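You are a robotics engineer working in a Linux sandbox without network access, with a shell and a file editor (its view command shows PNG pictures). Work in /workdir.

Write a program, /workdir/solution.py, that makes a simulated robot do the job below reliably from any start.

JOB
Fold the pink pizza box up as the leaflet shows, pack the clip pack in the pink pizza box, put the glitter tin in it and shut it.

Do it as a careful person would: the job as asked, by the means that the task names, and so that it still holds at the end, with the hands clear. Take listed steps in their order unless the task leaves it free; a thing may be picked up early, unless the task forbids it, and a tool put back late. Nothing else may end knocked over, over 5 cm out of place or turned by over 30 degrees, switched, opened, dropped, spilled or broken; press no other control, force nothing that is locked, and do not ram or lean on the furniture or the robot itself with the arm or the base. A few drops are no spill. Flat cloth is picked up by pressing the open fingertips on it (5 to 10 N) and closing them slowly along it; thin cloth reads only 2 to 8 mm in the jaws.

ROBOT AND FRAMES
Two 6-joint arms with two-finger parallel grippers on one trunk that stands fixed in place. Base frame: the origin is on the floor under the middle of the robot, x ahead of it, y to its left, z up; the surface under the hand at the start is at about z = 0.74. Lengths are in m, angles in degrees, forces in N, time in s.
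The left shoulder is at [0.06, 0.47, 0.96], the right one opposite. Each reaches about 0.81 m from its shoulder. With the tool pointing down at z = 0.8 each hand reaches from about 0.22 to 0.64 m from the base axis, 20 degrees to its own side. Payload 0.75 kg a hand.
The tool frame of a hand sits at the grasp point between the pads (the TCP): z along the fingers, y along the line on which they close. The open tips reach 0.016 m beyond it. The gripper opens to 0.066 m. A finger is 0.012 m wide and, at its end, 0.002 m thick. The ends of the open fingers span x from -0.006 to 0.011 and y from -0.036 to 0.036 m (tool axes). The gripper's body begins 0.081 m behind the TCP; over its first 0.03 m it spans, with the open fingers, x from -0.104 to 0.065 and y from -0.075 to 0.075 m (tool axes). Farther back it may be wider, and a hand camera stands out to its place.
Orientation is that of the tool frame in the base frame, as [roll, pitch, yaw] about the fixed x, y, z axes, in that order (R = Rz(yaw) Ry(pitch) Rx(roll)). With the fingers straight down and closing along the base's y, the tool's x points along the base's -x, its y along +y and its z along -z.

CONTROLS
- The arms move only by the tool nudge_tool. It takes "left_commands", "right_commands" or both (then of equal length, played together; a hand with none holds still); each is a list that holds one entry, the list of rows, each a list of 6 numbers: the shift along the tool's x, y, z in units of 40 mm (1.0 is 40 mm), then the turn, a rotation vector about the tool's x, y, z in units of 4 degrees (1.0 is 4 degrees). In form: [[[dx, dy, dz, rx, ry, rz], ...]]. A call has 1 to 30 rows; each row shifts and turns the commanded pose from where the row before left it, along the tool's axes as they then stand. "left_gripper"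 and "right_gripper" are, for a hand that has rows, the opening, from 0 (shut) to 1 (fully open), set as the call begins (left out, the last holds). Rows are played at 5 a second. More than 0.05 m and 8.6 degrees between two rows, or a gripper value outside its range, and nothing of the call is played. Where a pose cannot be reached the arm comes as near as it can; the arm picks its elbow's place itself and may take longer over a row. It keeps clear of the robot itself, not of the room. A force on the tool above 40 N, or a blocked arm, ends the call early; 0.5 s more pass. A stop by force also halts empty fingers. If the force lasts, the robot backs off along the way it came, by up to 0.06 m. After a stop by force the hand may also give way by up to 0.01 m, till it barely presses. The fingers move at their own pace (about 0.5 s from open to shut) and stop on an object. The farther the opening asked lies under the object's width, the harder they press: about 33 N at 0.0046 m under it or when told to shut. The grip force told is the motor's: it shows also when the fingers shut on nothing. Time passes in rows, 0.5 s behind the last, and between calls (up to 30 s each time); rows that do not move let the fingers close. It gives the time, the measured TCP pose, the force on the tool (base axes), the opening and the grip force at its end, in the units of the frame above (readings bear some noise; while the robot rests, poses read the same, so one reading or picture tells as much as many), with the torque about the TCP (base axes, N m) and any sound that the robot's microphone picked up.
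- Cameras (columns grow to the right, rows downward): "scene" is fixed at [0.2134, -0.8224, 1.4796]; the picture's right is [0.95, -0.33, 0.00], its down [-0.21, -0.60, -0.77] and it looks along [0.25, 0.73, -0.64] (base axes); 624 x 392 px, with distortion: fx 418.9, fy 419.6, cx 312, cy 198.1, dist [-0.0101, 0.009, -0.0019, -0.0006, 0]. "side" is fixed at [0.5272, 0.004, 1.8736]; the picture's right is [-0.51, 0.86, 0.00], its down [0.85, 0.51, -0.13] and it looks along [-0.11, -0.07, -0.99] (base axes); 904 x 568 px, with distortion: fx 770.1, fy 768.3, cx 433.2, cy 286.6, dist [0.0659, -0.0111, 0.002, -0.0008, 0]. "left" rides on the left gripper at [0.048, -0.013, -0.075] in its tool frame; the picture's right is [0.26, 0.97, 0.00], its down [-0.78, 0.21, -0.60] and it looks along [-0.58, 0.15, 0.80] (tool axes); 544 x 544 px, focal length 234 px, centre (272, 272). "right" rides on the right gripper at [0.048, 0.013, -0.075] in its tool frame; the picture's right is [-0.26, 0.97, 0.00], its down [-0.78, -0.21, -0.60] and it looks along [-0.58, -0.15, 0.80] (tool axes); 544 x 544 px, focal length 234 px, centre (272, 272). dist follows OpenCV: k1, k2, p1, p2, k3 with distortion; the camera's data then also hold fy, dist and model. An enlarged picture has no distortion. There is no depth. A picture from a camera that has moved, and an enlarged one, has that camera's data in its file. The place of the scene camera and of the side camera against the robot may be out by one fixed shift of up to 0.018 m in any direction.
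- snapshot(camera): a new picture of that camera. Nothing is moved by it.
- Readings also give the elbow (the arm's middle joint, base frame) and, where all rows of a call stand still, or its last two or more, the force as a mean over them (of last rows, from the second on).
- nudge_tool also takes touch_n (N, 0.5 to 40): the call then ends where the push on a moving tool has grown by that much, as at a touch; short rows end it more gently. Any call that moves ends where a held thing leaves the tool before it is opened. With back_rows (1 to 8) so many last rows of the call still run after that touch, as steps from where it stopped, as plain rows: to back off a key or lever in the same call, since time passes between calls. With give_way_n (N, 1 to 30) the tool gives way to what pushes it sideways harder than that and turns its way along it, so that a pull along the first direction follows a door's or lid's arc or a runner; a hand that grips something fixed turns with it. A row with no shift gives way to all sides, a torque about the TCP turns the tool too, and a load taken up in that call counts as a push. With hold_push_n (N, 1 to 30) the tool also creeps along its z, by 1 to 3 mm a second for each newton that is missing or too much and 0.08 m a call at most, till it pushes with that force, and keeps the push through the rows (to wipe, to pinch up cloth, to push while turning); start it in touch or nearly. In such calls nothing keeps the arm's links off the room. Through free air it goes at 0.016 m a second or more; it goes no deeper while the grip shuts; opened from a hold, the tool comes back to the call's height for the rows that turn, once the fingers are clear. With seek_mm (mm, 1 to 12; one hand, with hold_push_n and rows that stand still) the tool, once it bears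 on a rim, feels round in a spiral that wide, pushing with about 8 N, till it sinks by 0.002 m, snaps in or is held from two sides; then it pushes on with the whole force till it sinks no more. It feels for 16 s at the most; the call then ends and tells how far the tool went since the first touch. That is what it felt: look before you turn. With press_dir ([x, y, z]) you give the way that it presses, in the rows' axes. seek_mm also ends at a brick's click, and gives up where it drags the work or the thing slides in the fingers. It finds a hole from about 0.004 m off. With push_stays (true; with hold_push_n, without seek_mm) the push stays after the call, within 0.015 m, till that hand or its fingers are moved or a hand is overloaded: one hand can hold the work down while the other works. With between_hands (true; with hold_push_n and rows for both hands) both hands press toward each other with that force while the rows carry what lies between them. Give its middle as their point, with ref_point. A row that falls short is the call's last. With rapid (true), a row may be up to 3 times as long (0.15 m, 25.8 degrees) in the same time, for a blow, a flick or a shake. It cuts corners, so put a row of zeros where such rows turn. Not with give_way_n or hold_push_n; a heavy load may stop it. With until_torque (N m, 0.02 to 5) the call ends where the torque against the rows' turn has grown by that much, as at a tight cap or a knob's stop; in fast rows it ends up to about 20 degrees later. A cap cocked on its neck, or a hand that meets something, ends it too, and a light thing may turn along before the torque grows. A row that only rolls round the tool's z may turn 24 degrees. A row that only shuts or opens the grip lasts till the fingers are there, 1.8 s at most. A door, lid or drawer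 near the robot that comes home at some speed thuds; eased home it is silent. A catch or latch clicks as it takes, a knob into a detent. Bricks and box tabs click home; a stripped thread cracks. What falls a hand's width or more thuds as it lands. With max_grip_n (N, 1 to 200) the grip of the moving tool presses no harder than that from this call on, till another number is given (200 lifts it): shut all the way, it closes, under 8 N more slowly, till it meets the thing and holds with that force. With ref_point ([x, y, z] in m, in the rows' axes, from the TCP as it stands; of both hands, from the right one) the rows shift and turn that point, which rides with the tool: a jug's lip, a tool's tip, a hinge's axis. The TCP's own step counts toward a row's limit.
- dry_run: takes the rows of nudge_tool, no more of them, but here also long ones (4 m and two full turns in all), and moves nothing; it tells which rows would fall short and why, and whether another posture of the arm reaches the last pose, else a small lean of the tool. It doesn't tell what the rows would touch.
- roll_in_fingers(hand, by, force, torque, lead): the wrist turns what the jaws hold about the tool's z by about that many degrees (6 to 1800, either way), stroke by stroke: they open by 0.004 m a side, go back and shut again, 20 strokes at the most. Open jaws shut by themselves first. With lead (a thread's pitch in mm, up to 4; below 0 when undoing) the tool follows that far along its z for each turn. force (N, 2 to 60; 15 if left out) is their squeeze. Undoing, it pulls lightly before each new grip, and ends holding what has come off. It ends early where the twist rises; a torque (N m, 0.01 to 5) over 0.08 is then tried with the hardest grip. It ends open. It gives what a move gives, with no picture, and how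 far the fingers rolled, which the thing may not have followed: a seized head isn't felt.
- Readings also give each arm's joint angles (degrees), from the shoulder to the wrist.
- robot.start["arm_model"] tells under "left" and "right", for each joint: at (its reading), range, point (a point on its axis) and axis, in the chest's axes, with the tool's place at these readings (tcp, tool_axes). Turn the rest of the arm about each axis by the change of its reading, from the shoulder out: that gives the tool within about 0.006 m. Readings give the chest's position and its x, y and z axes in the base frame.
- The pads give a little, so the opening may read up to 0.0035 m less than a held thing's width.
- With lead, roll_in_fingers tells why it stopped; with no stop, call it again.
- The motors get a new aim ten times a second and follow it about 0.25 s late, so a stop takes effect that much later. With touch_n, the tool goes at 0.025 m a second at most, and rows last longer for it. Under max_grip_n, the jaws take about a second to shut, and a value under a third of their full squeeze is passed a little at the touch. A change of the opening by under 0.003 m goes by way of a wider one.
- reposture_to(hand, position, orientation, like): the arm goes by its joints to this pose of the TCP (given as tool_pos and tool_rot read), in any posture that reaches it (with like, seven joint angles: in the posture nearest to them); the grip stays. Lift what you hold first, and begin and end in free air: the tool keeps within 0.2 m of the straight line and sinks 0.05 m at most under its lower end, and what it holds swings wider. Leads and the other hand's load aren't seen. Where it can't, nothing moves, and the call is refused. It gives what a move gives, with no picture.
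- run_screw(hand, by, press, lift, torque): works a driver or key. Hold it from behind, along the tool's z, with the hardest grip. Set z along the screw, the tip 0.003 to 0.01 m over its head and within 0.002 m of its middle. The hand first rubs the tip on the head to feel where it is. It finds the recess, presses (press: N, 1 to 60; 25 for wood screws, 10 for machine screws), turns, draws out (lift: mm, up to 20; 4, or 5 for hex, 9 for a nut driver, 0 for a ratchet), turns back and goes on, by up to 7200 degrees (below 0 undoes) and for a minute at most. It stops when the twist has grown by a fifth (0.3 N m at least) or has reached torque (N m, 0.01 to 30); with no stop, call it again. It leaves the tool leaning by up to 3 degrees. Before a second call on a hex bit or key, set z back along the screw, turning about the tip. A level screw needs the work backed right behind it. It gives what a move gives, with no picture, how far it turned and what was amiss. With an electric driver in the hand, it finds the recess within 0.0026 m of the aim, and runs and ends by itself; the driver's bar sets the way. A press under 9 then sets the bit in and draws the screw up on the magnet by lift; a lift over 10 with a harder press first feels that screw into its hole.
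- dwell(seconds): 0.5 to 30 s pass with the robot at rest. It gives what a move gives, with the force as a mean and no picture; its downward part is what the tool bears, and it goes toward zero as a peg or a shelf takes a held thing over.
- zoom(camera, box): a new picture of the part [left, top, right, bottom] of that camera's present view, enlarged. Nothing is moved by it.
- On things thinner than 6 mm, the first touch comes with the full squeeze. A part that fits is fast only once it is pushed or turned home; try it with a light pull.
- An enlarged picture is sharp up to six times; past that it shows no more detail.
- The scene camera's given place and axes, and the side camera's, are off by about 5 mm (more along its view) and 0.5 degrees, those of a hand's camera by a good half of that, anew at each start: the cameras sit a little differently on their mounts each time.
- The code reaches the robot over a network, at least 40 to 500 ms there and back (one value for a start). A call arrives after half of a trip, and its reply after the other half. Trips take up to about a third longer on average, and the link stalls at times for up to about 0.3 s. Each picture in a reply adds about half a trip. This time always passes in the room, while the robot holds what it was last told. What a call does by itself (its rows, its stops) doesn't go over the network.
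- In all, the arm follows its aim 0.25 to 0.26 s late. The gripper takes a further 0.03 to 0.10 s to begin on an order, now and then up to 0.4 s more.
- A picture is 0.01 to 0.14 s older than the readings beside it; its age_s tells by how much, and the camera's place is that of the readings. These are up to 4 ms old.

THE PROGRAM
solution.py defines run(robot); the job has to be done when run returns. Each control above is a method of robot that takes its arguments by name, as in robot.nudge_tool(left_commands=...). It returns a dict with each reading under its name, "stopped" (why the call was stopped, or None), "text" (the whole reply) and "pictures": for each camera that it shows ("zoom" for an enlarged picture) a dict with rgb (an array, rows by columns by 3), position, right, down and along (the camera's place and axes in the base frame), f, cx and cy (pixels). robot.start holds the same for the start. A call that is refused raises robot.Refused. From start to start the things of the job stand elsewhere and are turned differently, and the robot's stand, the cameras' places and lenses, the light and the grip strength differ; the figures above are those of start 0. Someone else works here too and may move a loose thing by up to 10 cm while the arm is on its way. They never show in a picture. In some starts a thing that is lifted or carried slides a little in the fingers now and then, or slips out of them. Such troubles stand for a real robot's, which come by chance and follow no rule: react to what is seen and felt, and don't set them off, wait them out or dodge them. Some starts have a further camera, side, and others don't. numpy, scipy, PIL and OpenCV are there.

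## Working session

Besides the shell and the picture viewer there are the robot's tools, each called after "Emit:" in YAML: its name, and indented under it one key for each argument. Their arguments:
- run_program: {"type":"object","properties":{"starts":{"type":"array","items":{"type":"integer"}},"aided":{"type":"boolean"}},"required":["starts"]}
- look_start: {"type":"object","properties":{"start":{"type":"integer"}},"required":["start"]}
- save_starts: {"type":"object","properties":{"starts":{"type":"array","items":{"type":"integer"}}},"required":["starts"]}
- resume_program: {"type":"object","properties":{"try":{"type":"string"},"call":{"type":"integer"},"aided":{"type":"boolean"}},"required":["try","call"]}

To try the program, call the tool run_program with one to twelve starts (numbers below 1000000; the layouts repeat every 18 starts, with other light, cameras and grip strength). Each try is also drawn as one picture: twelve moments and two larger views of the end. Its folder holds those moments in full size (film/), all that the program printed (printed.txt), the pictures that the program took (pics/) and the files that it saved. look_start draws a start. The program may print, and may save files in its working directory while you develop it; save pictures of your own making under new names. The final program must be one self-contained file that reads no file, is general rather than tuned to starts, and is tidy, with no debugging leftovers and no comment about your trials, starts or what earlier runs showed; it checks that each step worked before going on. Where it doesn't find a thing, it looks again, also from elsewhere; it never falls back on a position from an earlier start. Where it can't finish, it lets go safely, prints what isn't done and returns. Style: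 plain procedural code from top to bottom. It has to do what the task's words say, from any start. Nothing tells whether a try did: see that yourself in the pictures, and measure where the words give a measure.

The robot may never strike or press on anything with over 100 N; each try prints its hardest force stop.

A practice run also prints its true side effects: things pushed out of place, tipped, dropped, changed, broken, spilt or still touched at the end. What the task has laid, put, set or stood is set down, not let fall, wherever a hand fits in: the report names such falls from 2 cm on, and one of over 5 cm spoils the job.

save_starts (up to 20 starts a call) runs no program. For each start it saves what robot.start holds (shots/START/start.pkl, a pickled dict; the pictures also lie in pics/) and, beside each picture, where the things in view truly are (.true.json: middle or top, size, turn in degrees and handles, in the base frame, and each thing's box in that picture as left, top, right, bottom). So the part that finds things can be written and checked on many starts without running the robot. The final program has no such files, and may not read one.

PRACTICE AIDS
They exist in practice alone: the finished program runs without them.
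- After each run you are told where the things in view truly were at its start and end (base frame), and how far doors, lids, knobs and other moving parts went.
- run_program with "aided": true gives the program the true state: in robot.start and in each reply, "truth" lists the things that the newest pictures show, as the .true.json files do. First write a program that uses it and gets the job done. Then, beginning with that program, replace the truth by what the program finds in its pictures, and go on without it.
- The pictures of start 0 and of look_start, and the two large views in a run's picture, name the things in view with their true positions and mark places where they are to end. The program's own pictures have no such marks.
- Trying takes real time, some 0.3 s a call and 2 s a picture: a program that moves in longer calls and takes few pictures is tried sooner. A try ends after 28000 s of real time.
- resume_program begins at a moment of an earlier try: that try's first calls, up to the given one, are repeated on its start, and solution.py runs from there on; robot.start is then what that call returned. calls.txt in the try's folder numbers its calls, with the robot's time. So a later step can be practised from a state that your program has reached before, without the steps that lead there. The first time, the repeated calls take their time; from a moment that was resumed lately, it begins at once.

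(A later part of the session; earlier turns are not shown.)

```bash
cd /workdir && wc -l src/*.py && cat b.sh && cat src/arm.py
```

```text
  291 src/arm.py
   73 src/box.py
   78 src/dbg.py
  195 src/job.py
  597 src/moves.py
  305 src/see.py
 1539 total
#!/bin/bash
# ./b.sh : development build (with logging); FINAL=1 : clean build
cd /workdir; cat src/arm.py src/box.py src/see.py src/moves.py src/job.py > solution.py
[ -n "$FINAL" ] && exit
cat src/dbg.py $EXTRA >> solution.py
if [ -n "$RES" ]; then echo "RESUME='$(base64 -w0 $RES)'" >> solution.py; python3 -c "import pickle;print('resume at call',pickle.load(open('$RES','rb'))[1])"; else echo "RESUME=None" >> solution.py; fi
"""Fold the pink pizza box, put the clip pack and the glitter tin in it, and shut it.

The hand cameras follow the box with a model of its panels and hinges. Card springs back, so each
crease is bent well past the angle at which it is to stay. Poses are pairs of fingertip position and
tool axes in the base frame; lengths are in m unless they are said to be in mm, angles in degrees.
"""
import cv2
import numpy as np
from scipy.optimize import least_squares
from scipy.spatial.transform import Rotation

HANDS = ('left', 'right')
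SIDE = {'left': 1, 'right': -1}
JOINTS = [0, 1, 3, 4, 5, 6]
OPEN = 0.066
# Friction play (rad) and stiffness (N m / rad) of the soft joints.
DEADBAND = np.radians([0.10, 0.07, 0.38, 0.14, 0.17, 0.15])
STIFFNESS = np.array([80.0, 240.0, 260.0, 65.0, 110.0, 30.0])
TIP = np.array([0.0025, 0.0, 0.016])
EX, EY, EZ = np.eye(3)
NO_PUSH = np.zeros((1, 3))
ARM = {}
WORLD = {}


class Setback(Exception):
    """A step did not work out; the message says why."""


def other(hand):
    return 'right' if hand == 'left' else 'left'


def turn(vector):
    return cv2.Rodrigues(np.asarray(vector, float))[0]


def turn_of(matrix):
    return Rotation.from_matrix(matrix).as_rotvec()


def about(axis, degrees):
    return turn(np.asarray(axis, float) * np.radians(degrees))


def unit(vector):
    vector = np.asarray(vector, float)
    return vector / np.linalg.norm(vector)


def cross(a, b):
    return np.stack([a[..., 1] * b[..., 2] - a[..., 2] * b[..., 1],
                     a[..., 2] * b[..., 0] - a[..., 0] * b[..., 2],
                     a[..., 0] * b[..., 1] - a[..., 1] * b[..., 0]], -1)


def chain(hand, q):
    """Pose of the fingertips, and axis and point of each joint, at joint angles q."""
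    arm = ARM[hand]
    R, t, axes, points = np.eye(3), np.zeros(3), [], []
    for axis, point, angle in zip(arm['axes'], arm['points'], q - arm['at']):
        axes.append(R @ axis)
        points.append(R @ point + t)
        step = turn(axis * angle)
        t = t + R @ (point - step @ point)
        R = R @ step
    return R @ arm['tip'] + t, R @ arm['tool'], np.array(axes), np.array(points)


def solve_joints(hand, pose, seed):
    """Joint angles for a fingertip pose, and by how much they miss it."""
    q = seed.copy()
    for _ in range(40):
        p, R, axes, points = chain(hand, q)
        miss = np.r_[pose[0] - p, 0.3 * turn_of(pose[1] @ R.T)]
        if np.abs(miss).max() < 2e-6:
            break
        J = np.vstack([cross(axes, p - points).T, 0.3 * axes.T])
        step = np.linalg.solve(J.T @ J + 1e-6 * np.eye(6), J.T @ miss)
        stuck = np.clip(q + step * 1e-3, *ARM[hand]['limits']) == q
        if stuck.any():
            J = J * ~stuck
            step = np.linalg.solve(J.T @ J + 1e-3 * np.eye(6), J.T @ miss)
            if np.abs(step).max() < 1e-4:
                break
        q = np.clip(q + step * min(1, 0.3 / (np.abs(step).max() + 1e-12)), *ARM[hand]['limits'])
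    return q, np.abs(miss).max()


def take_readings(reply):
    WORLD['clicked'] = WORLD['clicked'] or any('heard' in part and 'click' in part for part in reply['text'].split('\n'))
    for hand in HANDS:
        R = Rotation.from_euler('xyz', reply[hand + '_tool_rot'], degrees=True).as_matrix()
        read = np.radians(np.array(reply[hand + '_joint angles'])[JOINTS])
        fine, _ = solve_joints(hand, (np.array(reply[hand + '_tool_pos']) + R @ TIP, R), read)
        ARM[hand]['q'] = fine if np.abs(fine - read).max() < 0.004 else read
        ARM[hand]['width'] = reply[hand + '_gripper_width']
        ARM[hand]['force'] = np.array(reply.get(hand + '_mean force', reply[hand + '_force']))


def set_up(robot):
    WORLD.update(robot=robot, clicked=False, overloads=0)
    chest = np.array(robot.start['chest position'])
    for hand in HANDS:
        model = robot.start['arm_model'][hand]
        axes = np.array(model['axis'])[JOINTS]
        tool = Rotation.from_matrix(np.array(model['tool_axes']).T).as_matrix()
        limits = np.radians(np.array(model['range'])[JOINTS].T + [[4], [-4]])
        limits[0, 2] = np.radians(24)
        ARM[hand] = {'at': np.radians(np.array(model['at'])[JOINTS]), 'tool': tool, 'limits': limits,
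                     'axes': axes / np.linalg.norm(axes, axis=1)[:, None],
                     'points': np.array(model['point'])[JOINTS] + chest,
                     'tip': np.array(model['tcp']) + chest + tool @ TIP,
                     'offset': np.zeros(6), 'mount': np.zeros(6), 'foot': np.zeros(6), 'lean': np.zeros(6),
                     'push': np.zeros(3), 'grip': OPEN, 'holds': None, 'way down': []}
    take_readings(robot.start)
    for hand in HANDS:
        ARM[hand]['aim'] = ARM[hand]['q'].copy()
        ARM[hand]['sent'] = ARM[hand]['q'].copy()


def true_pose(hand, q=None):
    """Calibrated fingertip pose at joint readings q (the present ones if left out)."""
    arm = ARM[hand]
    p, R = chain(hand, (arm['q'] if q is None else q) + arm['offset'])[:2]
    F, foot = turn(arm['foot'][3:]), arm['points'][1]
    return F @ (p - foot) + foot + arm['foot'][:3], F @ R


def joints_for(hand, pose, seed):
    """Joint readings at which the fingertips truly have this pose, and the miss."""
    arm = ARM[hand]
    F, foot = turn(arm['foot'][3:]), arm['points'][1]
    q, miss = solve_joints(hand, (F.T @ (pose[0] - arm['foot'][:3] - foot) + foot, F.T @ pose[1]), seed + arm['offset'])
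    return q - arm['offset'], miss


def aimed(hand):
    return true_pose(hand, ARM[hand]['aim'])


def jump(hand, q):
    """Go to q by the joints; this also fixes the robot's commanded pose to a known one."""
    (p, R), robot = chain(hand, q)[:2], WORLD['robot']
    try:
        reply = robot.reposture_to(hand=hand, position=(p - R @ TIP).tolist(), like=np.insert(np.degrees(q), 2, 0.0).tolist(),
                                   orientation=Rotation.from_matrix(R).as_euler('xyz', degrees=True).tolist())
    except robot.Refused as refusal:
        raise Setback(str(refusal))
    take_readings(reply)
    ARM[hand].update(aim=q.copy(), sent=q.copy(), lean=np.zeros(6), push=np.zeros(3))
    if reply['stopped']:
        start_afresh(hand)
        raise Setback('the %s hand met something on its way' % hand)


def order_for(hand, q, push):
    """The joint command that brings the arm to q, against its sag and friction, and makes the tips push."""
    arm = ARM[hand]
    p, _, axes, points = chain(hand, q)
    masses = ((0.8, (points[1] + points[2]) / 2, 2), (0.7, (points[2] + points[4]) / 2, 3),
              (0.9, 0.65 * points[4] + 0.35 * p, 3))
    weight = np.zeros(6)
    for mass, centre, joints in masses:
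        weight[1:joints] += cross(axes, centre - points)[1:joints, 2] * mass * -9.8
    load = cross(axes, p - points) @ push
    band = DEADBAND + np.radians([0, 0.095 * abs(weight[1] + 0.5 * load[1]), 0, 0, 0, 0])
    arm['lean'] = np.clip(arm['lean'] + 6 * (q - arm['aim']) / band, -1, 1)
    arm['aim'] = q
    band[1:3] /= 1 + (push[2] / 16) ** 4
    return q + arm['lean'] * band - np.radians(0.13) * weight + load / STIFFNESS


def start_afresh(hand):
    """After a stop the robot holds the hand where it is."""
    ARM[hand].update(aim=ARM[hand]['q'].copy(), lean=np.zeros(6), push=np.zeros(3))
    ARM[hand]['sent'] = order_for(hand, ARM[hand]['aim'], np.zeros(3))


def rows_between(hand, q, q2):
    """As few rows for nudge_tool as lead from one joint command to another."""
    for parts in range(1, 99):
        poses = [chain(hand, mark)[:2] for mark in np.linspace(q, q2, parts + 1)]
        rows = np.array([np.r_[R.T @ (p2 - R2 @ TIP - p + R @ TIP) / 0.04, np.degrees(turn_of(R.T @ R2)) / 4]
                         for (p, R), (p2, R2) in zip(poses, poses[1:])])
        if np.linalg.norm(rows[:, :3], axis=1).max() < 1.15 and np.linalg.norm(rows[:, 3:], axis=1).max() < 2.14:
            break
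    return rows.tolist()


def play(hand, path, grip=None, rest=0, push=None, **options):
    """Play a joint path; push is the force of the tips at its end, or one force for each entry. False if it was cut short."""
    robot, arm, before, rows = WORLD['robot'], ARM[hand], dict(ARM[hand]), []
    forces = np.array(arm['push'] if push is None else push, float)
    if forces.ndim == 1:
        forces = np.linspace(arm['push'], forces, len(path) + 1)[1:]
    for k in range(len(path) + rest):
        order = order_for(hand, path[min(k, len(path) - 1)], forces[min(k, len(forces) - 1)])
        rows += rows_between(hand, arm['sent'], order)
        arm.update(sent=order, push=forces[-1])
    if grip is not None:
        grip = float(np.clip(grip, 0, OPEN))
        if abs(grip - arm['grip']) > 0.0032 or grip > arm['width'] + 0.005:
            arm['grip'], options[hand + '_gripper'] = grip, grip / OPEN
    for first in range(0, len(rows), 30):
        try:
            reply = robot.nudge_tool(**{hand + '_commands': [rows[first:first + 30]]}, **options)
        except robot.Refused as refusal:
            arm.update(before)
            raise Setback(str(refusal))
        options.pop(hand + '_gripper', None)
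        take_readings(reply)
        if reply['stopped'] or 'out of reach' in reply['text']:
            start_afresh(hand)
            if reply['stopped']:
                WORLD['overloads'] += 'force' in reply['stopped']
                aim, force = ARM[other(hand)]['aim'], ARM[other(hand)]['push']
                start_afresh(other(hand))
                if force.any():
                    play(other(hand), [aim], push=force)
            return False
    return True


def line(hand, poses, step, twist):
    """Joint path along straight lines through fingertip poses."""
    q, (p, R), path = ARM[hand]['aim'], aimed(hand), []
    for p2, R2 in poses:
        spin = turn_of(R2 @ R.T)
        count = int(np.ceil(max(1, np.linalg.norm(p2 - p) / step, np.degrees(np.linalg.norm(spin)) / twist) - 1e-3))
        for k in range(1, count + 1):
            q, miss = joints_for(hand, (p + (p2 - p) * k / count, turn(spin * k / count) @ R), q)
            if miss > 0.015:
                raise Setback('the %s hand cannot get there' % hand)
            path.append(q)
        p, R = p2, R2
    return path


def move(hand, poses, step=0.02, twist=6.0, **options):
    return play(hand, line(hand, poses, step, twist), **options)


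def follow(hand, poses, forces, **options):
    """One row for each pose, with the tips pushing as given."""
    return play(hand, line(hand, poses, 1, 90), push=np.array(forces), **options)


def posture(hand, pose):
    """Joint angles for a pose with the elbow up and the wrist not flipped, or None."""
    out = radial(hand, pose[0])
    for roll in (0, -100, 100):
        seed = np.radians([-SIDE[hand] * np.degrees(np.arctan2(out[1], out[0])), 25, 85, 0, 55, roll])
        q, miss = joints_for(hand, pose, seed)
        if miss < 0.001 and abs(q[3]) < np.radians(110):
            return q
    return None


def ease(hand, poses):
    """How well the arm gets through these poses: 1 when far from a stretched elbow or straight wrist, under 0 not at all."""
    q, worst = posture(hand, poses[0]), 1.0
    if q is None:
        return -9.0
    for pose in poses:
        before = q
        q, miss = joints_for(hand, pose, q)
        if miss > 0.001 or q[4] * before[4] < 0:
            return -5.0
        angles = np.degrees(q)
        worst = min(worst, (abs(angles[4]) - 4) / 14, (angles[2] - 24) / 12, (66 - angles[1]) / 6,
                    (168 - max(abs(angles[3]), abs(angles[5]))) / 15)
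    return worst


def tool_axes(pointing, camera_side):
    """Tool orientation from the way the fingers point and the side on which the camera sits."""
    z = unit(pointing)
    x = unit(camera_side - z * (z @ camera_side))
    return np.column_stack([x, np.cross(z, x), z])


def radial(hand, point):
    return unit((np.asarray(point) - ARM[hand]['points'][1]) * [1, 1, 0])


def leaning(hand, point, tilt, roll=0.0, skew=0.0):
    """Orientation with the fingers down, tilted away from the shoulder and rolled about themselves."""
    out = about(EZ, skew) @ radial(hand, point)
    R = tool_axes(out * np.sin(np.radians(tilt)) - EZ * np.cos(np.radians(tilt)), -out)
    return R @ about(EZ, roll)
```

```bash
cd /workdir && cat src/moves.py
```

```text
# Balls that cover the gripper's body, cameras and wrist: x, y, z from the fingertips and radius.
BULK = np.array([[0, 60, -102, 27], [0, -60, -102, 27], [0, 0, -90, 38], [42, 0, -100, 28], [-65, 0, -132, 33],
                 [-103, 0, -132, 33], [-5, 0, -160, 48], [0, 0, -216, 48], [0, 0, -45, 36]]) / 1000
# Tilt and roll of the hand, for one view of the box after the other.
BOX_VIEWS = [(27, 0), (15, 70), (15, -70), (35, 110), (35, -110)]


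def room(hand, pose):
    """The least gap between the hand's body and the other hand, the table or the robot's stand."""
    mine, theirs, radii = *(BULK[:, :3] @ R.T + p for p, R in (pose, aimed(other(hand)))), BULK[:, 3]
    between = np.linalg.norm(mine[:, None] - theirs, axis=2) - radii[:, None] - radii
    stand = np.maximum(mine[:, 0] - 0.168, mine[:, 2] - 0.9) - radii
    return min(between.min() - 0.015, stand.min(), (mine[:-1, 2] - radii[:-1]).min() - TABLE + 0.01)


def easiest(hand, choices, shared=None, least=-1.0):
    """Of several lists of poses, each with a cost, the one that suits the arm best."""
    best, chosen = least, None
    for poses, cost in sorted(choices, key=lambda choice: choice[1]):
        score = min(1, min(room(hand, pose) for pose in poses[:shared]) / 0.015) - cost
        if score > best:
            score = min(score, ease(hand, poses[::max(1, len(poses) // 4)] + poses[-1:]) - cost)
        if score > best:
            best, chosen = score, poses
    if chosen is None:
        raise Setback('the %s hand cannot reach its work' % hand)
    return chosen


def lifted(pose, height):
    return np.array([pose[0][0], pose[0][1], max(pose[0][2], TABLE + height)]), pose[1]


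def shifted(pose, shift):
    return pose[0] + shift, pose[1]


def is_over(hand, pose, distance, angle):
    p, R = aimed(hand)
    return np.linalg.norm((p - pose[0])[:2]) < distance and np.degrees(np.linalg.norm(turn_of(R.T @ pose[1]))) < angle


def from_shoulder(hand, point):
    return np.linalg.norm((point - ARM[hand]['points'][1])[:2])


def tip_down(R):
    """How far the lowest corner of the fingertips lies under their middle."""
    return 0.001 * abs(R[2, 2]) + 0.005 * abs(R[2, 0]) + 0.002 * abs(R[2, 1])


def rise(hand, height):
    """Take the load off the tips and lift them to this height over the table."""
    for _ in range(3):
        if aimed(hand)[0][2] < TABLE + height - 0.005:
            top = lifted(aimed(hand), height)
            poses = [shifted(top, -radial(hand, top[0]) * back) for back in (0, 0.01, 0.02, 0.04, 0.07)]
            top = next((pose for pose in poses if joints_for(hand, pose, ARM[hand]['aim'])[1] < 0.0005), poses[-1])
            move(hand, [top], step=0.025, push=NO_PUSH)


def fly(hand, pose, height=0.11):
    """Bring the hand through free air to this height over a pose."""
    rise(hand, height)
    q = posture(hand, lifted(pose, height))
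    if q is None:
        raise Setback('the %s hand cannot reach its work' % hand)
    jump(hand, q)


def open_jaws(hand):
    if ARM[hand]['width'] < OPEN - 0.006:
        move(hand, [aimed(hand)], grip=OPEN, max_grip_n=200)


def release(hand, height=0.11):
    """Set down what the hand holds, let go of it and lift the hand clear."""
    arm = ARM[hand]
    if arm['way down']:
        move(hand, arm['way down'], step=0.015)
    if arm['width'] > arm['grip'] + 0.001:
        pose = aimed(hand)
        move(hand, [pose], grip=0.03 if arm['holds'] == 'front' else OPEN, max_grip_n=200, push=NO_PUSH)
        move(hand, [shifted(pose, -pose[1][:, 2] * 0.035)])
    arm.update({'holds': None, 'way down': []})
    rise(hand, height)


def park(hand):
    release(hand)
    point = np.array([0.33, SIDE[hand] * 0.3 - 0.1, TABLE + 0.18])
    fly(hand, (point, leaning(hand, point, 15)), max(0.11, box_height() + 0.07))


def look(hand, u, v, *groups, here=False):
    """See how the box lies about this point of it: from where the hand is if asked, then from one view after the other."""
    before, shots, height = BOX['pose'], [], max(0.178, box_height() + 0.08)
    for view in [None] * here + BOX_VIEWS:
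        if view:
            R = leaning(hand, at(u, v, 0), *view)
            pose = (at(u, v, 0) + R[:, 2] * height / R[2, 2], R)
            if ease(hand, [pose]) < -1 or room(hand, pose) < -0.01:
                continue
            if not is_over(hand, pose, 0.012, 5) or aimed(hand)[0][2] < pose[0][2] - 0.01:
                fly(hand, pose, height - 0.06)
        open_jaws(hand)
        shots.append(take_picture(hand))
        if update_box(shots[-1], groups, 0.005):
            break
    else:
        if shots:
            BOX['pose'] = search(shots)
        if not any(update_box(shot, groups, 0.01) for shot in shots):
            BOX['pose'] = before
            raise Setback('the box is not seen clearly')
    if np.linalg.norm((BOX['pose'] - before) * [1, 1, 0.2]) > 0.035 and ARM[other(hand)]['holds']:
        raise Setback('the box has moved')


def stand_on(hand, point, R, force):
    """Press the open fingertips on flat card or on the table."""
    pose = (point + EZ * tip_down(R), R)
    fly(hand, pose)
    ARM[hand]['holds'] = 'floor'
    move(hand, [shifted(pose, EZ * 0.015), shifted(pose, EZ * 0.005), pose], step=0.03, grip=OPEN, max_grip_n=200)
    move(hand, [pose], push=[0, 0, -0.5 * force])
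    move(hand, [pose], push=[0, 0, -np.clip(1.5 * force + 3 - ARM[hand]['force'][2], 0.2 * force, force + 4)])
    if true_pose(hand)[0][2] > pose[0][2] + 0.015:
        raise Setback('the %s hand came down on something else' % hand)


def pin(hand, v, lean):
    """Hold the blank still with the open fingertips, the hand leaning out of the other one's way."""
    choices = [([(at(u, v, 3), leaning(hand, at(u, v, 3), tilt, 0, skew))], abs(skew + SIDE[hand] * 25) / 200 + abs(tilt - lean) / 100 + u / 200)
               for u in (0, 25, 50) for tilt in (25, 35, 45) for skew in (0, 25, -25)]
    stand_on(hand, *easiest(hand, choices)[0], 22)


def wall_grasps(wall):
    """Ways of taking an upright wall between the fingers from above, each with a cost."""
    if wall == 'front':
        return [((at(u, 103.2, 30), tool_axes(way(tilt, 0, -1), way(side, 0, 0))), tilt + abs(u) / 200)
                for u in (0, -30) for tilt in (0, 0.15, 0.3, 0.45) for side in (1, -1)]
    angle = np.radians(BOX['angles'][wall])
    point = at(SIGNS[wall] * (101.5 + max(0, 49 * np.cos(angle) - 12)), -35, min(32, 49 * np.sin(angle) - 14))
    return [((point, tool_axes(way(0, tilt, -1), way(0, -1, 0))), abs(tilt - 0.6)) for tilt in (0.7, 0.6, 0.45, 0.3)]


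def check_hold(hand):
    thin, thick = {'near': (1, 5), 'far': (1, 5), 'front': (6, 13)}.get(ARM[hand]['holds'], (43, 57))
    if not thin < 1000 * ARM[hand]['width'] < thick:
        raise Setback('the %s hand has no hold on the %s' % (hand, ARM[hand]['holds']))


def hold_wall(hand, wall, press, *goals):
    """Hold the box by a wall, slide it to the first of these poses and press it on the table there."""
    if ARM[hand]['holds'] != wall:
        release(hand, 0.09)
        pose = easiest(hand, [([pose] + [carried(pose, goal) for goal in goals], cost) for pose, cost in wall_grasps(wall)])[0]
        fly(hand, pose, 0.09)
        move(hand, [shifted(pose, -pose[1][:, 2] * 0.035), pose], grip=0.05, max_grip_n=200)
        ARM[hand]['holds'] = wall
        move(hand, [pose], grip=0, max_grip_n=30, rest=2)
    check_hold(hand)
    pose = carried(aimed(hand), goals[0])
    if not is_over(hand, pose, 0.006, 2):
        move(hand, [pose], twist=4, push=NO_PUSH, rest=1)
        BOX['pose'] = np.array(goals[0], float)
        check_hold(hand)
    move(hand, [aimed(hand)], push=[0, 0, -press])


# Creasing a flat-lying flap: one fingertip stands on the card while the other one carries the flap's edge up and over.

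TOP_ROLL = 40.0
# Squeeze, inward pull and by how much the jaws aim under the flap's length, for one try at a flat flap after the other.
WALL_PINCHES = [(10, 10, 0.003), (8, 12, 0.003), (12, None, 0.009)]
WING_PINCHES = [(12, None, 0.009), (6, 10, 0.003), (12, None, 0.009), (10, 0, 0.003), (8, 12, 0.003)]


def jaws(inner, out, R, roll, width):
    """Pose with the inner fingertip at a point and the tool rolled about it, so that the outer fingertip lifts."""
    spin = about(cross(out, EZ), roll)
    return inner + spin @ out * width / 2, spin @ R


def stroke_plan(length, rest, inset, goal):
    """Flap angle, roll and opening, degree by degree, while the outer finger carries a flap's edge round its hinge."""
    steps, depth = [], length * np.sin(np.radians(rest))
    for angle in np.arange(rest, goal + 1):
        x, z = inset + length * np.cos(np.radians(angle)), length * np.sin(np.radians(angle))
        roll = np.degrees(np.arctan2(z, x) - np.arcsin(min(1, depth / np.hypot(x, z))))
        roll = min(TOP_ROLL, max(roll, TOP_ROLL * (angle - rest) / max(100 - rest, 35), steps[-1][1] if steps else 0))
        width = x * np.cos(np.radians(roll)) + z * np.sin(np.radians(roll))
        if width < 0.002:
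            break
        if angle - roll > 90:
            width = inset * np.sin(np.radians(angle)) / np.sin(np.radians(angle - roll))
        steps.append((angle, roll, width))
        if roll == TOP_ROLL and angle < 84:
            break
    return np.array(steps)


def stroke_tool(hand, inner, out, steps):
    """The tool's orientation, as upright as the arm's reach allows, for a stroke."""
    along, choices = cross(EZ, out), []
    some = [(0, 0, 0), (0, -2, steps[0, 2])] + list(steps[::8]) + [steps[-1]]
    for tilt in (0, 0.08, -0.08, 0.15, -0.15, 0.3, -0.3, 0.45, -0.45):
        for side in (1, -1):
            R = tool_axes(along * tilt - EZ, along * side)
            choices.append(([jaws(inner, out, R, roll, width) for _, roll, width in some],
                            abs(tilt) * (3 if steps[0, 0] < 5 else 1) + 0.2 * (R[:, 0] @ aimed(hand)[1][:, 0] < 0)))
    return easiest(hand, choices, least=0.3 if steps[0, 0] > 50 else -1)[0][1]


def bear(hand, inner, out, R, width, force):
    """Stand the inner fingertip on the card; gives the push to ask for so that it presses with this force."""
    move(hand, [jaws(inner + EZ * height, out, R, -2, width) for height in (0.052, 0.012)], step=0.022, twist=7.5,
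         grip=width, max_grip_n=200)
    move(hand, [jaws(inner + EZ * height, out, R, -2, width) for height in (0.005, 0.001, 0, 0)], push=np.outer([0, 0, -8, -15], EZ))
    if true_pose(hand)[0][2] > inner[2] + 0.015:
        raise Setback('the %s hand came down on the flap' % hand)
    return float(np.clip(18 + force - ARM[hand]['force'][2], 8, force + 5))


def first_stroke(hand, hinge, out, R, length, force, squeeze, pull, short):
    """Pinch a flap that lies flat on the table by its edge, and lift it."""
    inset = 0.007 if pull is None else 0.012
    inner, width = hinge - out * inset + EZ * (0.003 + tip_down(R)), inset + length
    press = bear(hand, inner, out, R, min(OPEN, width + 0.009), force)
    if pull is None:
        move(hand, [jaws(inner, out, R, -2, width + 0.009)], push=[0, 0, -press])
        move(hand, [jaws(inner, out, R, -2, width)], grip=width - 0.016, max_grip_n=squeeze, rest=2)
        rolls, pull = [-4.4, -4.4, -1.4], 0
    else:
        inner, width, rolls = inner + out * 0.002, width - 0.002, []
        follow(hand, [jaws(inner, out, R, roll, width) for roll in (-2, -2, -4.2, -4.2, -2.4, -2.4)],
               [-EZ * press - out * pull * part for part in (0, 0, 0, 0.4, 0.8, 1)], grip=width - 0.001)
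    follow(hand, [jaws(inner, out, R, roll, width - 0.002) for roll in rolls + list(np.linspace(0, 33, 7)[1:])],
           [-EZ * press - out * pull], grip=length - short, max_grip_n=squeeze)
    ease_off(hand, inner, out, R)


def stroke(hand, inner, out, R, steps, force):
    """Bend a flap that already stands off the table farther, by rolling the hand and closing the jaws."""
    press = bear(hand, inner, out, R, min(OPEN, steps[0, 2] + 0.009), force)
    if move(hand, [jaws(inner, out, R, -2, steps[0, 2])], grip=steps[0, 2] - (0.016 if steps[0, 0] < 12 else 0.008),
            push=[0, 0, -press], max_grip_n=12, rest=2):
        shift, done = max(ARM[hand]['width'] - steps[0, 2] - 0.002, -0.005), 0
        rolled = int(np.argmax(steps[:, 1] > steps[-1, 1] - 0.1))
        for end in np.linspace(rolled, len(steps) - 1, 1 + int(np.ceil((len(steps) - rolled - 4) / 28))).astype(int):
            rows = np.linspace(done, end, 3 if done else 7).astype(int)[1:]
            poses, width = [jaws(inner, out, R, steps[k, 1], steps[k, 2] + shift) for k in rows], steps[end, 2] + shift
            if not move(hand, poses, twist=8.4, grip=min(ARM[hand]['grip'], width - 0.006), max_grip_n=15):
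                break
            if ARM[hand]['width'] > width + 0.005:
                break
            done = end
    ease_off(hand, inner, out, R)


def ease_off(hand, inner, out, R):
    """Take the load off the rolled fingers, open them and lift them clear."""
    roll, width = np.degrees(np.arcsin(true_pose(hand)[1][:, 2] @ out)), ARM[hand]['width']
    count = 1 + int((OPEN - width) / np.interp(from_shoulder(hand, inner), [0.3, 0.45], [0.02, OPEN]))
    inner = inner + EZ * 0.002
    move(hand, [jaws(inner, out, R, roll, width)], push=[0, 0, -8], max_grip_n=6)
    for part in np.arange(1, count + 1) / count:
        opening = width + (OPEN - width) * part
        move(hand, [jaws(inner, out, R, roll * (1 - 0.4 * part), opening)], step=0.04, twist=8.4, grip=opening)
    for _ in range(2):
        if move(hand, [jaws(inner + EZ * 0.006, out, R, roll * 0.4, OPEN), jaws(inner + EZ * 0.048, out, R, 0, OPEN)],
                step=0.03, twist=8.4, push=NO_PUSH, grip=OPEN, max_grip_n=200):
            break
    rise(hand, 0.13)


def crease(hand, name, spot, goal, bend, pinches):
    """Bend a flap, stroke by stroke, until it stays at the goal angle. False if it stands, but is out of reach."""
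    point, axis, outline = PANELS[name][1:]
    outward = np.array([-axis[1], axis[0]])
    length, place = max((np.array(outline) - point) @ outward) / 1000, np.array(point) + spot * np.abs(axis)
    force, pinched = np.interp(from_shoulder(hand, at(*place, 0)), [0.25, 0.45], [24, 29]), 0
    for count in range(18):
        rest, out, overloads = max(0, BOX['angles'][name]), way(*outward, 0), WORLD['overloads']
        if rest > goal:
            return True
        flat = rest < (5 if count % 3 else 9)
        inset = 0.009 if flat else min(0.058 - length * np.cos(np.radians(rest)), length + 0.002)
        steps = stroke_plan(length, 0, inset, 38) if flat else stroke_plan(length, rest, inset, min(176, bend))
        try:
            R = stroke_tool(hand, at(*place, 3) - out * inset, out, steps)
        except Setback:
            if rest < 50:
                raise
            return False
        if not count or not is_over(hand, (at(*place, 0), R), 0.06, 25):
            fly(hand, (at(*place, 0), R), 0.13)
        if count and flat:
            first_stroke(hand, at(*place, 0), out, R, length, force, *pinches[pinched % len(pinches)])
< truncated lines 304-322 >
    angles = np.r_[BOX['angles'][ear] - 22, np.linspace(BOX['angles'][ear], bend, 11)]
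    edge = [on(ear, point, {ear: angle}) for angle in angles]
    normals = [unit(on(ear, point + EZ, {ear: angle}) - place) for angle, place in zip(angles, edge)]
    choices = []
    for tilt in (0, 8, 16, 24, 32, 40):
        for skew in (0, 35, -35):
            for roll in (0, 60, -60, 120, -120):
                R = leaning(hand, edge[5], tilt, roll, skew)
                choices.append(([against(place, normal, R, 0.022) for place, normal in zip(edge, normals)], tilt / 60))
    poses = easiest(hand, choices)
    fly(hand, poses[0], 0.08)
    move(hand, poses[:1], step=0.025, grip=0, max_grip_n=200)
    if true_pose(hand)[0][2] > poses[0][0][2] + 0.012:
        raise Setback('the %s hand came down on the %s' % (hand, ear))
    follow(hand, poses[1:], [normal * angle / 80 for angle, normal in zip(angles, normals)][1:], rest=1)
    move(hand, [poses[-3], lifted(poses[-5], 0.09)], step=0.025, push=NO_PUSH)


# The front wall, and the inner wall that rolls down over the ears.

# The leading fingertip's v and z, the tool's roll, the opening and the downward force, as the inner wall is rolled down.
ROLL_PATH = [(100, 91, -38.5, 50, 1), (87, 84, -38.5, 50, 2.4), (81, 76, -40, 50, 3.4), (78, 68, -32.5, 50, 3.4),
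             (88, 61, -38, 28, 6), (88, 44, -35, 28, 10), (74.5, 39, -9.4, 40, 3.4), (77, 27, 3, 34, 3.4), (80, 18, -1, 29, 2)]
LOCKED = {'front': 89.5, 'top': 81, 'inner': 98}
FRONT_GUESSES = [LOCKED] + [{'front': front, 'top': top, 'inner': inner} for front in range(0, 71, 7)
                            for top, inner in ((1, 1), (10, 5), (22, 10), (42, 10), (42, 35), (43, 62)) if front > 25 or top < 20]


def wall_point(distance, front, bend):
    """Point on the outside of the inner wall, and its inward normal, with the front wall and the roll at these angles."""
    angles = {'front': front, 'top': bend / 2, 'inner': bend / 2}
    point = on('inner', (0, 162.4 + distance, 0), angles)
    return point, unit(on('inner', (0, 162.4 + distance, 1), angles) - point)


def swung(pose, pivot, axis, angle):
    return pivot + about(axis, angle) @ (pose[0] - pivot), about(axis, angle) @ pose[1]


def raise_front(hand):
    """While the other hand lifts the blank by its far wall, get under the front wall; then bend it up."""
    points, choices, helper = [wall_point(33, front, 13) for front in (13, 24, 36, 48, 60, 72, 82)], [], other(hand)
    for skew in (0, 15, -15, 30):
        out = about(EZ, skew) @ way(0, -1, 0)
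        places = [at(40, 228, 17), at(40, 200, 15)] + [point - normal * 0.004 + way(0.04, 0, 0) for point, normal in points]
        choices.append(([(place, tool_axes(out - EZ * 1.1, -out)) for place in places], abs(skew) / 100))
    poses, held = easiest(hand, choices), aimed(helper)
    fly(hand, poses[0], 0.06)
    ARM[helper]['way down'] = [held]
    move(helper, [shifted(swung(held, at(-101.5, 0, 0), way(0, -1, 0), 10), EZ * 0.012)], step=0.012, twist=3, push=NO_PUSH)
    check_hold(helper)
    move(hand, poses[:2], step=0.015, grip=0, max_grip_n=200, rest=1)
    move(helper, [held], step=0.012, twist=3)
    ARM[helper]['way down'] = []
    move(helper, [held], push=[0, 0, -12])
    follow(hand, poses[2:], [normal * 1.5 for _, normal in points], rest=1)
    move(hand, [poses[-3], poses[-4], shifted(poses[-4], way(0, 0.03, 0.03))], step=0.025, push=NO_PUSH)


def roll_front(hand):
    """One fingertip brings the inner wall over the ears and down while the other one stays before the front wall."""
    front, bend = BOX['angles']['front'], BOX['angles']['top'] + BOX['angles']['inner']
    if bend < 60:
        stages = [(wall_point(40, angle, max(bend, least))[0], -38.5, 0.05) for angle, least in np.linspace((front, 0), (66, 24), 3)]
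        path = ROLL_PATH
    else:
        stages = [(on('front', (0, 146, 0), {'front': angle}) + way(0, -0.046, 0.042), -42, 0.062) for angle in np.linspace(front, 86, 5)]
        path = ROLL_PATH[4:]
    stages += [(at(0, v, z), roll, width / 1000) for v, z, roll, width, _ in path]
    choices = []
    for side in (1, -1):
        for tilt in (0, 0.15, 0.3, 0.45):
            R = tool_axes(way(tilt, 0, -1), way(side, 0, 0))
            poses = [jaws(lead, way(0, 1, 0), R, roll, width) for lead, roll, width in stages]
            choices.append(([shifted(poses[0], way(0, 0.022, 0))] + poses + [(at(0, 102, 12), R)], tilt))
    poses = easiest(hand, choices)
    fly(hand, shifted(poses[0], way(0, 0.015, 0)), 0.12)
    move(hand, poses[:1], grip=stages[0][2], max_grip_n=200)
    follow(hand, poses[1:6], [way(0, -0.4 * k, -0.15 * k * k * (bend < 60)) for k in range(5)], rest=1)
    for pose, (_, _, _, width, force) in zip(poses[6:-1], ROLL_PATH[-len(poses[6:-1]):]):
        move(hand, [pose], step=0.008, twist=5, grip=width / 1000, push=way(0, -1.2, -force))
        if true_pose(hand)[0][2] > pose[0][2] + 0.016:
            raise Setback('the inner wall does not go down')
    seat_tabs(hand, poses[-1][1])


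def seat_tabs(hand, R):
    """Squeeze the foot of the rolled wall, rocking the fingers so that the tabs ride over the floor and drop in."""
    def pose(roll, width):
        return jaws(at(0, 108, 12), way(0, -1, 0), R, roll, width)

    ARM[hand]['holds'] = 'front'
    move(hand, [pose(-3, 0.022)], grip=0, max_grip_n=200, push=NO_PUSH, rest=2)
    for roll in (7, -5, 10, -6, 12, -8, 14, -9, 14, -10):
        move(hand, [pose(roll, ARM[hand]['width'])], twist=4, rest=1)
        if roll < 0 and (ARM[hand]['width'] < 0.0096 or WORLD['clicked']):
            break
    move(hand, [pose(-5, ARM[hand]['width'])], max_grip_n=8, push=[0, 0, -8], rest=1)
    check_hold(hand)
    BOX['angles'].update(LOCKED)


def press_tabs(hand):
    """While the other hand holds the rolled wall flat and leans aside, press on its top until the tabs click home."""
    def on_top(v, R):
        return at(85, v, 54) + R @ (np.clip(R[2] * 5, -1, 1) * [0.005, 0.002, 0]), R

    helper, choices = other(hand), []
    release(hand)
    held = aimed(helper)
    move(helper, easiest(helper, [([swung(held, held[0], way(0, 1, 0), -lean)], -lean / 60) for lean in (29, 15, 0)]), twist=4)
    for tilt in (45, 50, 55):
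        for bearing in (20, 30, 40, 55):
            for roll in (0, 30, -30):
                out = about(EZ, bearing) @ way(0, 1, 0)
                pose = on_top(102, tool_axes(out * np.tan(np.radians(tilt)) - EZ, -out) @ about(EZ, roll))
                choices.append(([pose, shifted(pose, way(0, -0.02, 0.03))], tilt / 100 + abs(roll) / 200))
    R = easiest(hand, choices)[0][1]
    fly(hand, on_top(50, R))
    look(hand, 0, 0, here=True)
    fly(hand, on_top(70, R), 0.09)
    for v, force in ((101.5, 20), (99.5, 22), (103.5, 26), (101.5, 26)):
        top = on_top(v, R)
        move(hand, [shifted(top, EZ * 0.012), top], grip=0, max_grip_n=200)
        move(hand, [top, top, top], push=[0, 0, -force], rest=1)
        move(hand, [top, shifted(top, EZ * 0.015)], push=NO_PUSH)
        if WORLD['clicked']:
            break
    move(hand, [lifted(on_top(30, R), 0.11)])


# The back wall and the lid.

# Distance from the lid's hinge, angle of the back wall and of the lid, tilt of the tool, forward and downward force.
LID_PATH = [(120, 60, 28, 50, 1, 0), (60, 64, 24, 50, 2, 0), (24, 68, 20, 50, 2, 0), (24, 80, 22, 50, 2, 0),
            (24, 91, 27, 48, 3, 1), (25, 92, 42, 44, 3, 4), (30, 91, 54, 40, 3, 4), (50, 90, 62, 36, 3, 3),
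            (80, 90, 67, 32, 2, 2), (115, 90, 71, 30, 1, 1.5), (150, 90, 74, 30, 1, 1), (150, 90, 84, 30, 0, 2),
            (160, 90, 90, 30, 0, 10)]
OPEN_LID_GUESSES = [{'back': back, 'lid': lid} for back in range(0, 61, 5) for lid in (-10, -2, 6, 14) if back + lid > -3]
LID_GUESSES = ([{'lid': lid, 'back': 89} for lid in (90, 86, 82, 78, 74, 70, 64, 58, 50)]
               + [{'lid': lid, 'back': back} for back in range(20, 81, 10) for lid in range(0, 61, 10)])


def lid_point(distance, back, lid):
    """Point on the outside of the lid, and its inward normal, with the back wall and the lid at these angles."""
    angles = {'back': back, 'lid': lid}
    point = on('lid', (0, -155.8 - distance, 0), angles)
    return point, unit(on('lid', (0, -155.8 - distance, 1), angles) - point)


def lid_poses(hand, back, lid, path):
    """Poses of the shut fingertips: two that lead behind the lid, those that bring it to the path, and the path's."""
    if back + lid < 60:
        states = [(185, *angles, 50) for angles in np.linspace((back, lid), (55, 30), 5)[1:]]
        under = lid_point(203, back, lid)[0] + way(0, 0.012, -0.022)
        entry = [under - way(0, 0.045, 0), under]
    else:
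        states, (point, normal) = [], lid_point(120, back, lid)
        entry = [point - normal * 0.05, point - normal * 0.01]
    states += path
    places, choices = entry + [point - normal * 0.004 for point, normal in (lid_point(*state[:3]) for state in states)], []
    for skew in (0, -20, -40):
        out = about(EZ, skew) @ way(0, 1, 0)
        choices.append(([(place, tool_axes(out * np.tan(np.radians(state[3])) - EZ, out))
                         for place, state in zip(places, states[:1] * 2 + states)], -skew / 100))
    return easiest(hand, choices, max(2, len(places) - 7))


def raise_back(hand):
    """While the other hand tips the box by its front wall, get under the lid; then push the back wall upright."""
    poses, helper = lid_poses(hand, 13, 7, LID_PATH[:5]), other(hand)
    start, held = shifted(poses[0], way(0, -0.03, 0)), aimed(helper)
    fly(hand, start, 0.12)
    ARM[helper]['way down'] = [held]
    move(helper, [swung(held, at(0, 108, 0), way(-1, 0, 0), 27)], twist=3.5, push=NO_PUSH, rest=2)
    check_hold(helper)
    move(hand, [start, shifted(poses[1], way(0, 0.02, 0))], grip=0, max_grip_n=200)
    move(helper, [held], twist=3.5)
    ARM[helper]['way down'] = []
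    move(helper, [held], push=[0, 0, -8])
    move(hand, poses[2:10], step=0.03)
    move(hand, poses[10:], step=0.008, push=way(0, 3, -1), rest=1)
    move(hand, poses[-2:4:-1] + [shifted(poses[5], way(0, -0.13, 0))], step=0.025, push=NO_PUSH)
    rise(hand, 0.25)


def backstop(hand):
    """Stand the open fingertips on the table before the front wall, so that the box cannot slide forward."""
    choices = [([(at(0, 115, 0), tool_axes(way(lean, -np.tan(np.radians(tilt)), -1), way(0, 1, 0)))], abs(tilt - 38) / 50 + abs(lean))
               for tilt in (30, 38, 46) for lean in (0, -0.1, 0.1)]
    stand_on(hand, *easiest(hand, choices)[0], 10)


def shut_lid(hand):
    """Push the lid over from behind, near its hinge first, while the other hand guides the flap in; then press it down."""
    back, lid, helper = BOX['angles']['back'], BOX['angles']['lid'], other(hand)
    path = [state for state in LID_PATH[:-3] if state[1] + state[2] > back + lid] + LID_PATH[-3:]
    poses, pushed = lid_poses(hand, back, lid, path), path[-9:]
    fly(hand, poses[0], max(0.25, box_height() + 0.05))
    move(hand, poses[:-len(pushed)], step=0.03, grip=0, max_grip_n=200)
    for pose, state in zip(poses[-len(pushed):-2], pushed):
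        move(hand, [pose], step=0.012, push=way(0, state[4], -state[5]))
    R = aimed(helper)[1]
    move(helper, [(at(0, 118, 30), R), (at(0, 138, 50), R)], step=0.025, push=NO_PUSH)
    move(helper, [(at(0, 138, 72), R)], grip=0)
    move(helper, [(at(0, 91, 72), R)], step=0.012)
    move(hand, [poses[-2]], step=0.008, push=[0, 0, -path[-2][5]], rest=1)
    move(helper, [(at(0, 140, 80), R)])
    move(hand, [poses[-1]], step=0.008, push=[0, 0, -path[-1][5]], rest=2)
    move(hand, [lifted(poses[-1], 0.075)], step=0.008, push=[0, 0, 0])


# The goods.

# Where the fingertips stand (x, y) and the bearing of the camera's side, for one view of the table after the other.
TABLE_VIEWS = [(0.45, 0.3, 90), (0.33, 0.2, 130), (0.52, 0.22, 160), (0.38, 0.42, 90), (0.36, 0.04, 110)]


def locate(hand, name):
    """The middle and the heading of a thing, wherever it lies on this hand's side of the table."""
    for x, y, bearing in TABLE_VIEWS:
        side, point = about(EZ, bearing) @ EX, np.array([x, y, TABLE + 0.26])
        fly(hand, (point, tool_axes(-side * 0.15 - EZ, side)))
        open_jaws(hand)
        found = find_good(take_picture(hand), name, point - side * 0.08, 0.28)
        if found:
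            return found
    raise Setback('the %s is not found' % name)


def carry_poses(hand, centre, headings, spots):
    """Where the hand takes a thing, lifts it, has it over the box and sets it down."""
    choices = []
    for tilt in (0, 0.15, 0.3, 0.45, 0.6):
        for heading in headings:
            for u, v, turned in spots:
                for side in (1, -1):
                    along, ahead = about(EZ, heading) @ EX, about(EZ, turned) @ way(1, 0, 0)
                    take = (centre + EZ * 0.011, tool_axes(along * tilt - EZ, along * side))
                    put = (at(u, v, 8), tool_axes(ahead * tilt - EZ, ahead * side))
                    choices.append(([take, lifted(take, 0.085), lifted(put, 0.085), put], tilt))
    return easiest(hand, choices)


def stow(hand, name, turns, spots):
    """Carry a thing into the box and set it down at one of these spots; gives where it then lies (u, v in mm)."""
    found = locate(hand, name)
    for count in range(5):
        take, over, above, put = carry_poses(hand, found[0], found[1] * (name == 'clip pack') + np.array(turns), spots)
        if count and is_over(hand, take, 0.015, 10):
            break
        fly(hand, take)
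        found = find_good(take_picture(hand), name, found[0], 0.12) or locate(hand, name)
    else:
        raise Setback('the %s does not stay in view' % name)
    move(hand, [lifted(take, 0.05), take], step=0.015, rest=1)
    if true_pose(hand)[0][2] > take[0][2] + 0.006:
        raise Setback('the fingers did not get down beside the %s' % name)
    ARM[hand]['holds'] = name
    move(hand, [take], grip=0, max_grip_n=25, rest=3)
    check_hold(hand)
    for pose, way_down in ((over, [take]), (above, [over, take]), (put, [above, over, take])):
        arrived = move(hand, [pose], step=0.015 if pose is put else 0.025, twist=8, rest=1)
        ARM[hand]['way down'] = way_down if ARM[hand]['width'] > 0.04 else []
        check_hold(hand)
        if not arrived or true_pose(hand)[0][2] > pose[0][2] + 0.017:
            raise Setback('the %s met something on its way' % name)
    ARM[hand]['way down'] = []
    release(hand)
    centre, heading = find_good(take_picture(hand), name, put[0], 0.1) or locate(hand, name)
    corners = np.array([(a, b, 0) for a in (1, -1) for b in (1, -1)]) * np.r_[GOODS[name][0], 0] @ about(EZ, heading).T
    corners = (corners + 1000 * (centre - at(0, 0, 0))) @ turn([0, 0, BOX['pose'][2]])
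    if np.abs(corners[:, :2]).max() > 90:
        raise Setback('the %s does not lie well inside the box' % name)
    return corners[:, :2].mean(0)
```

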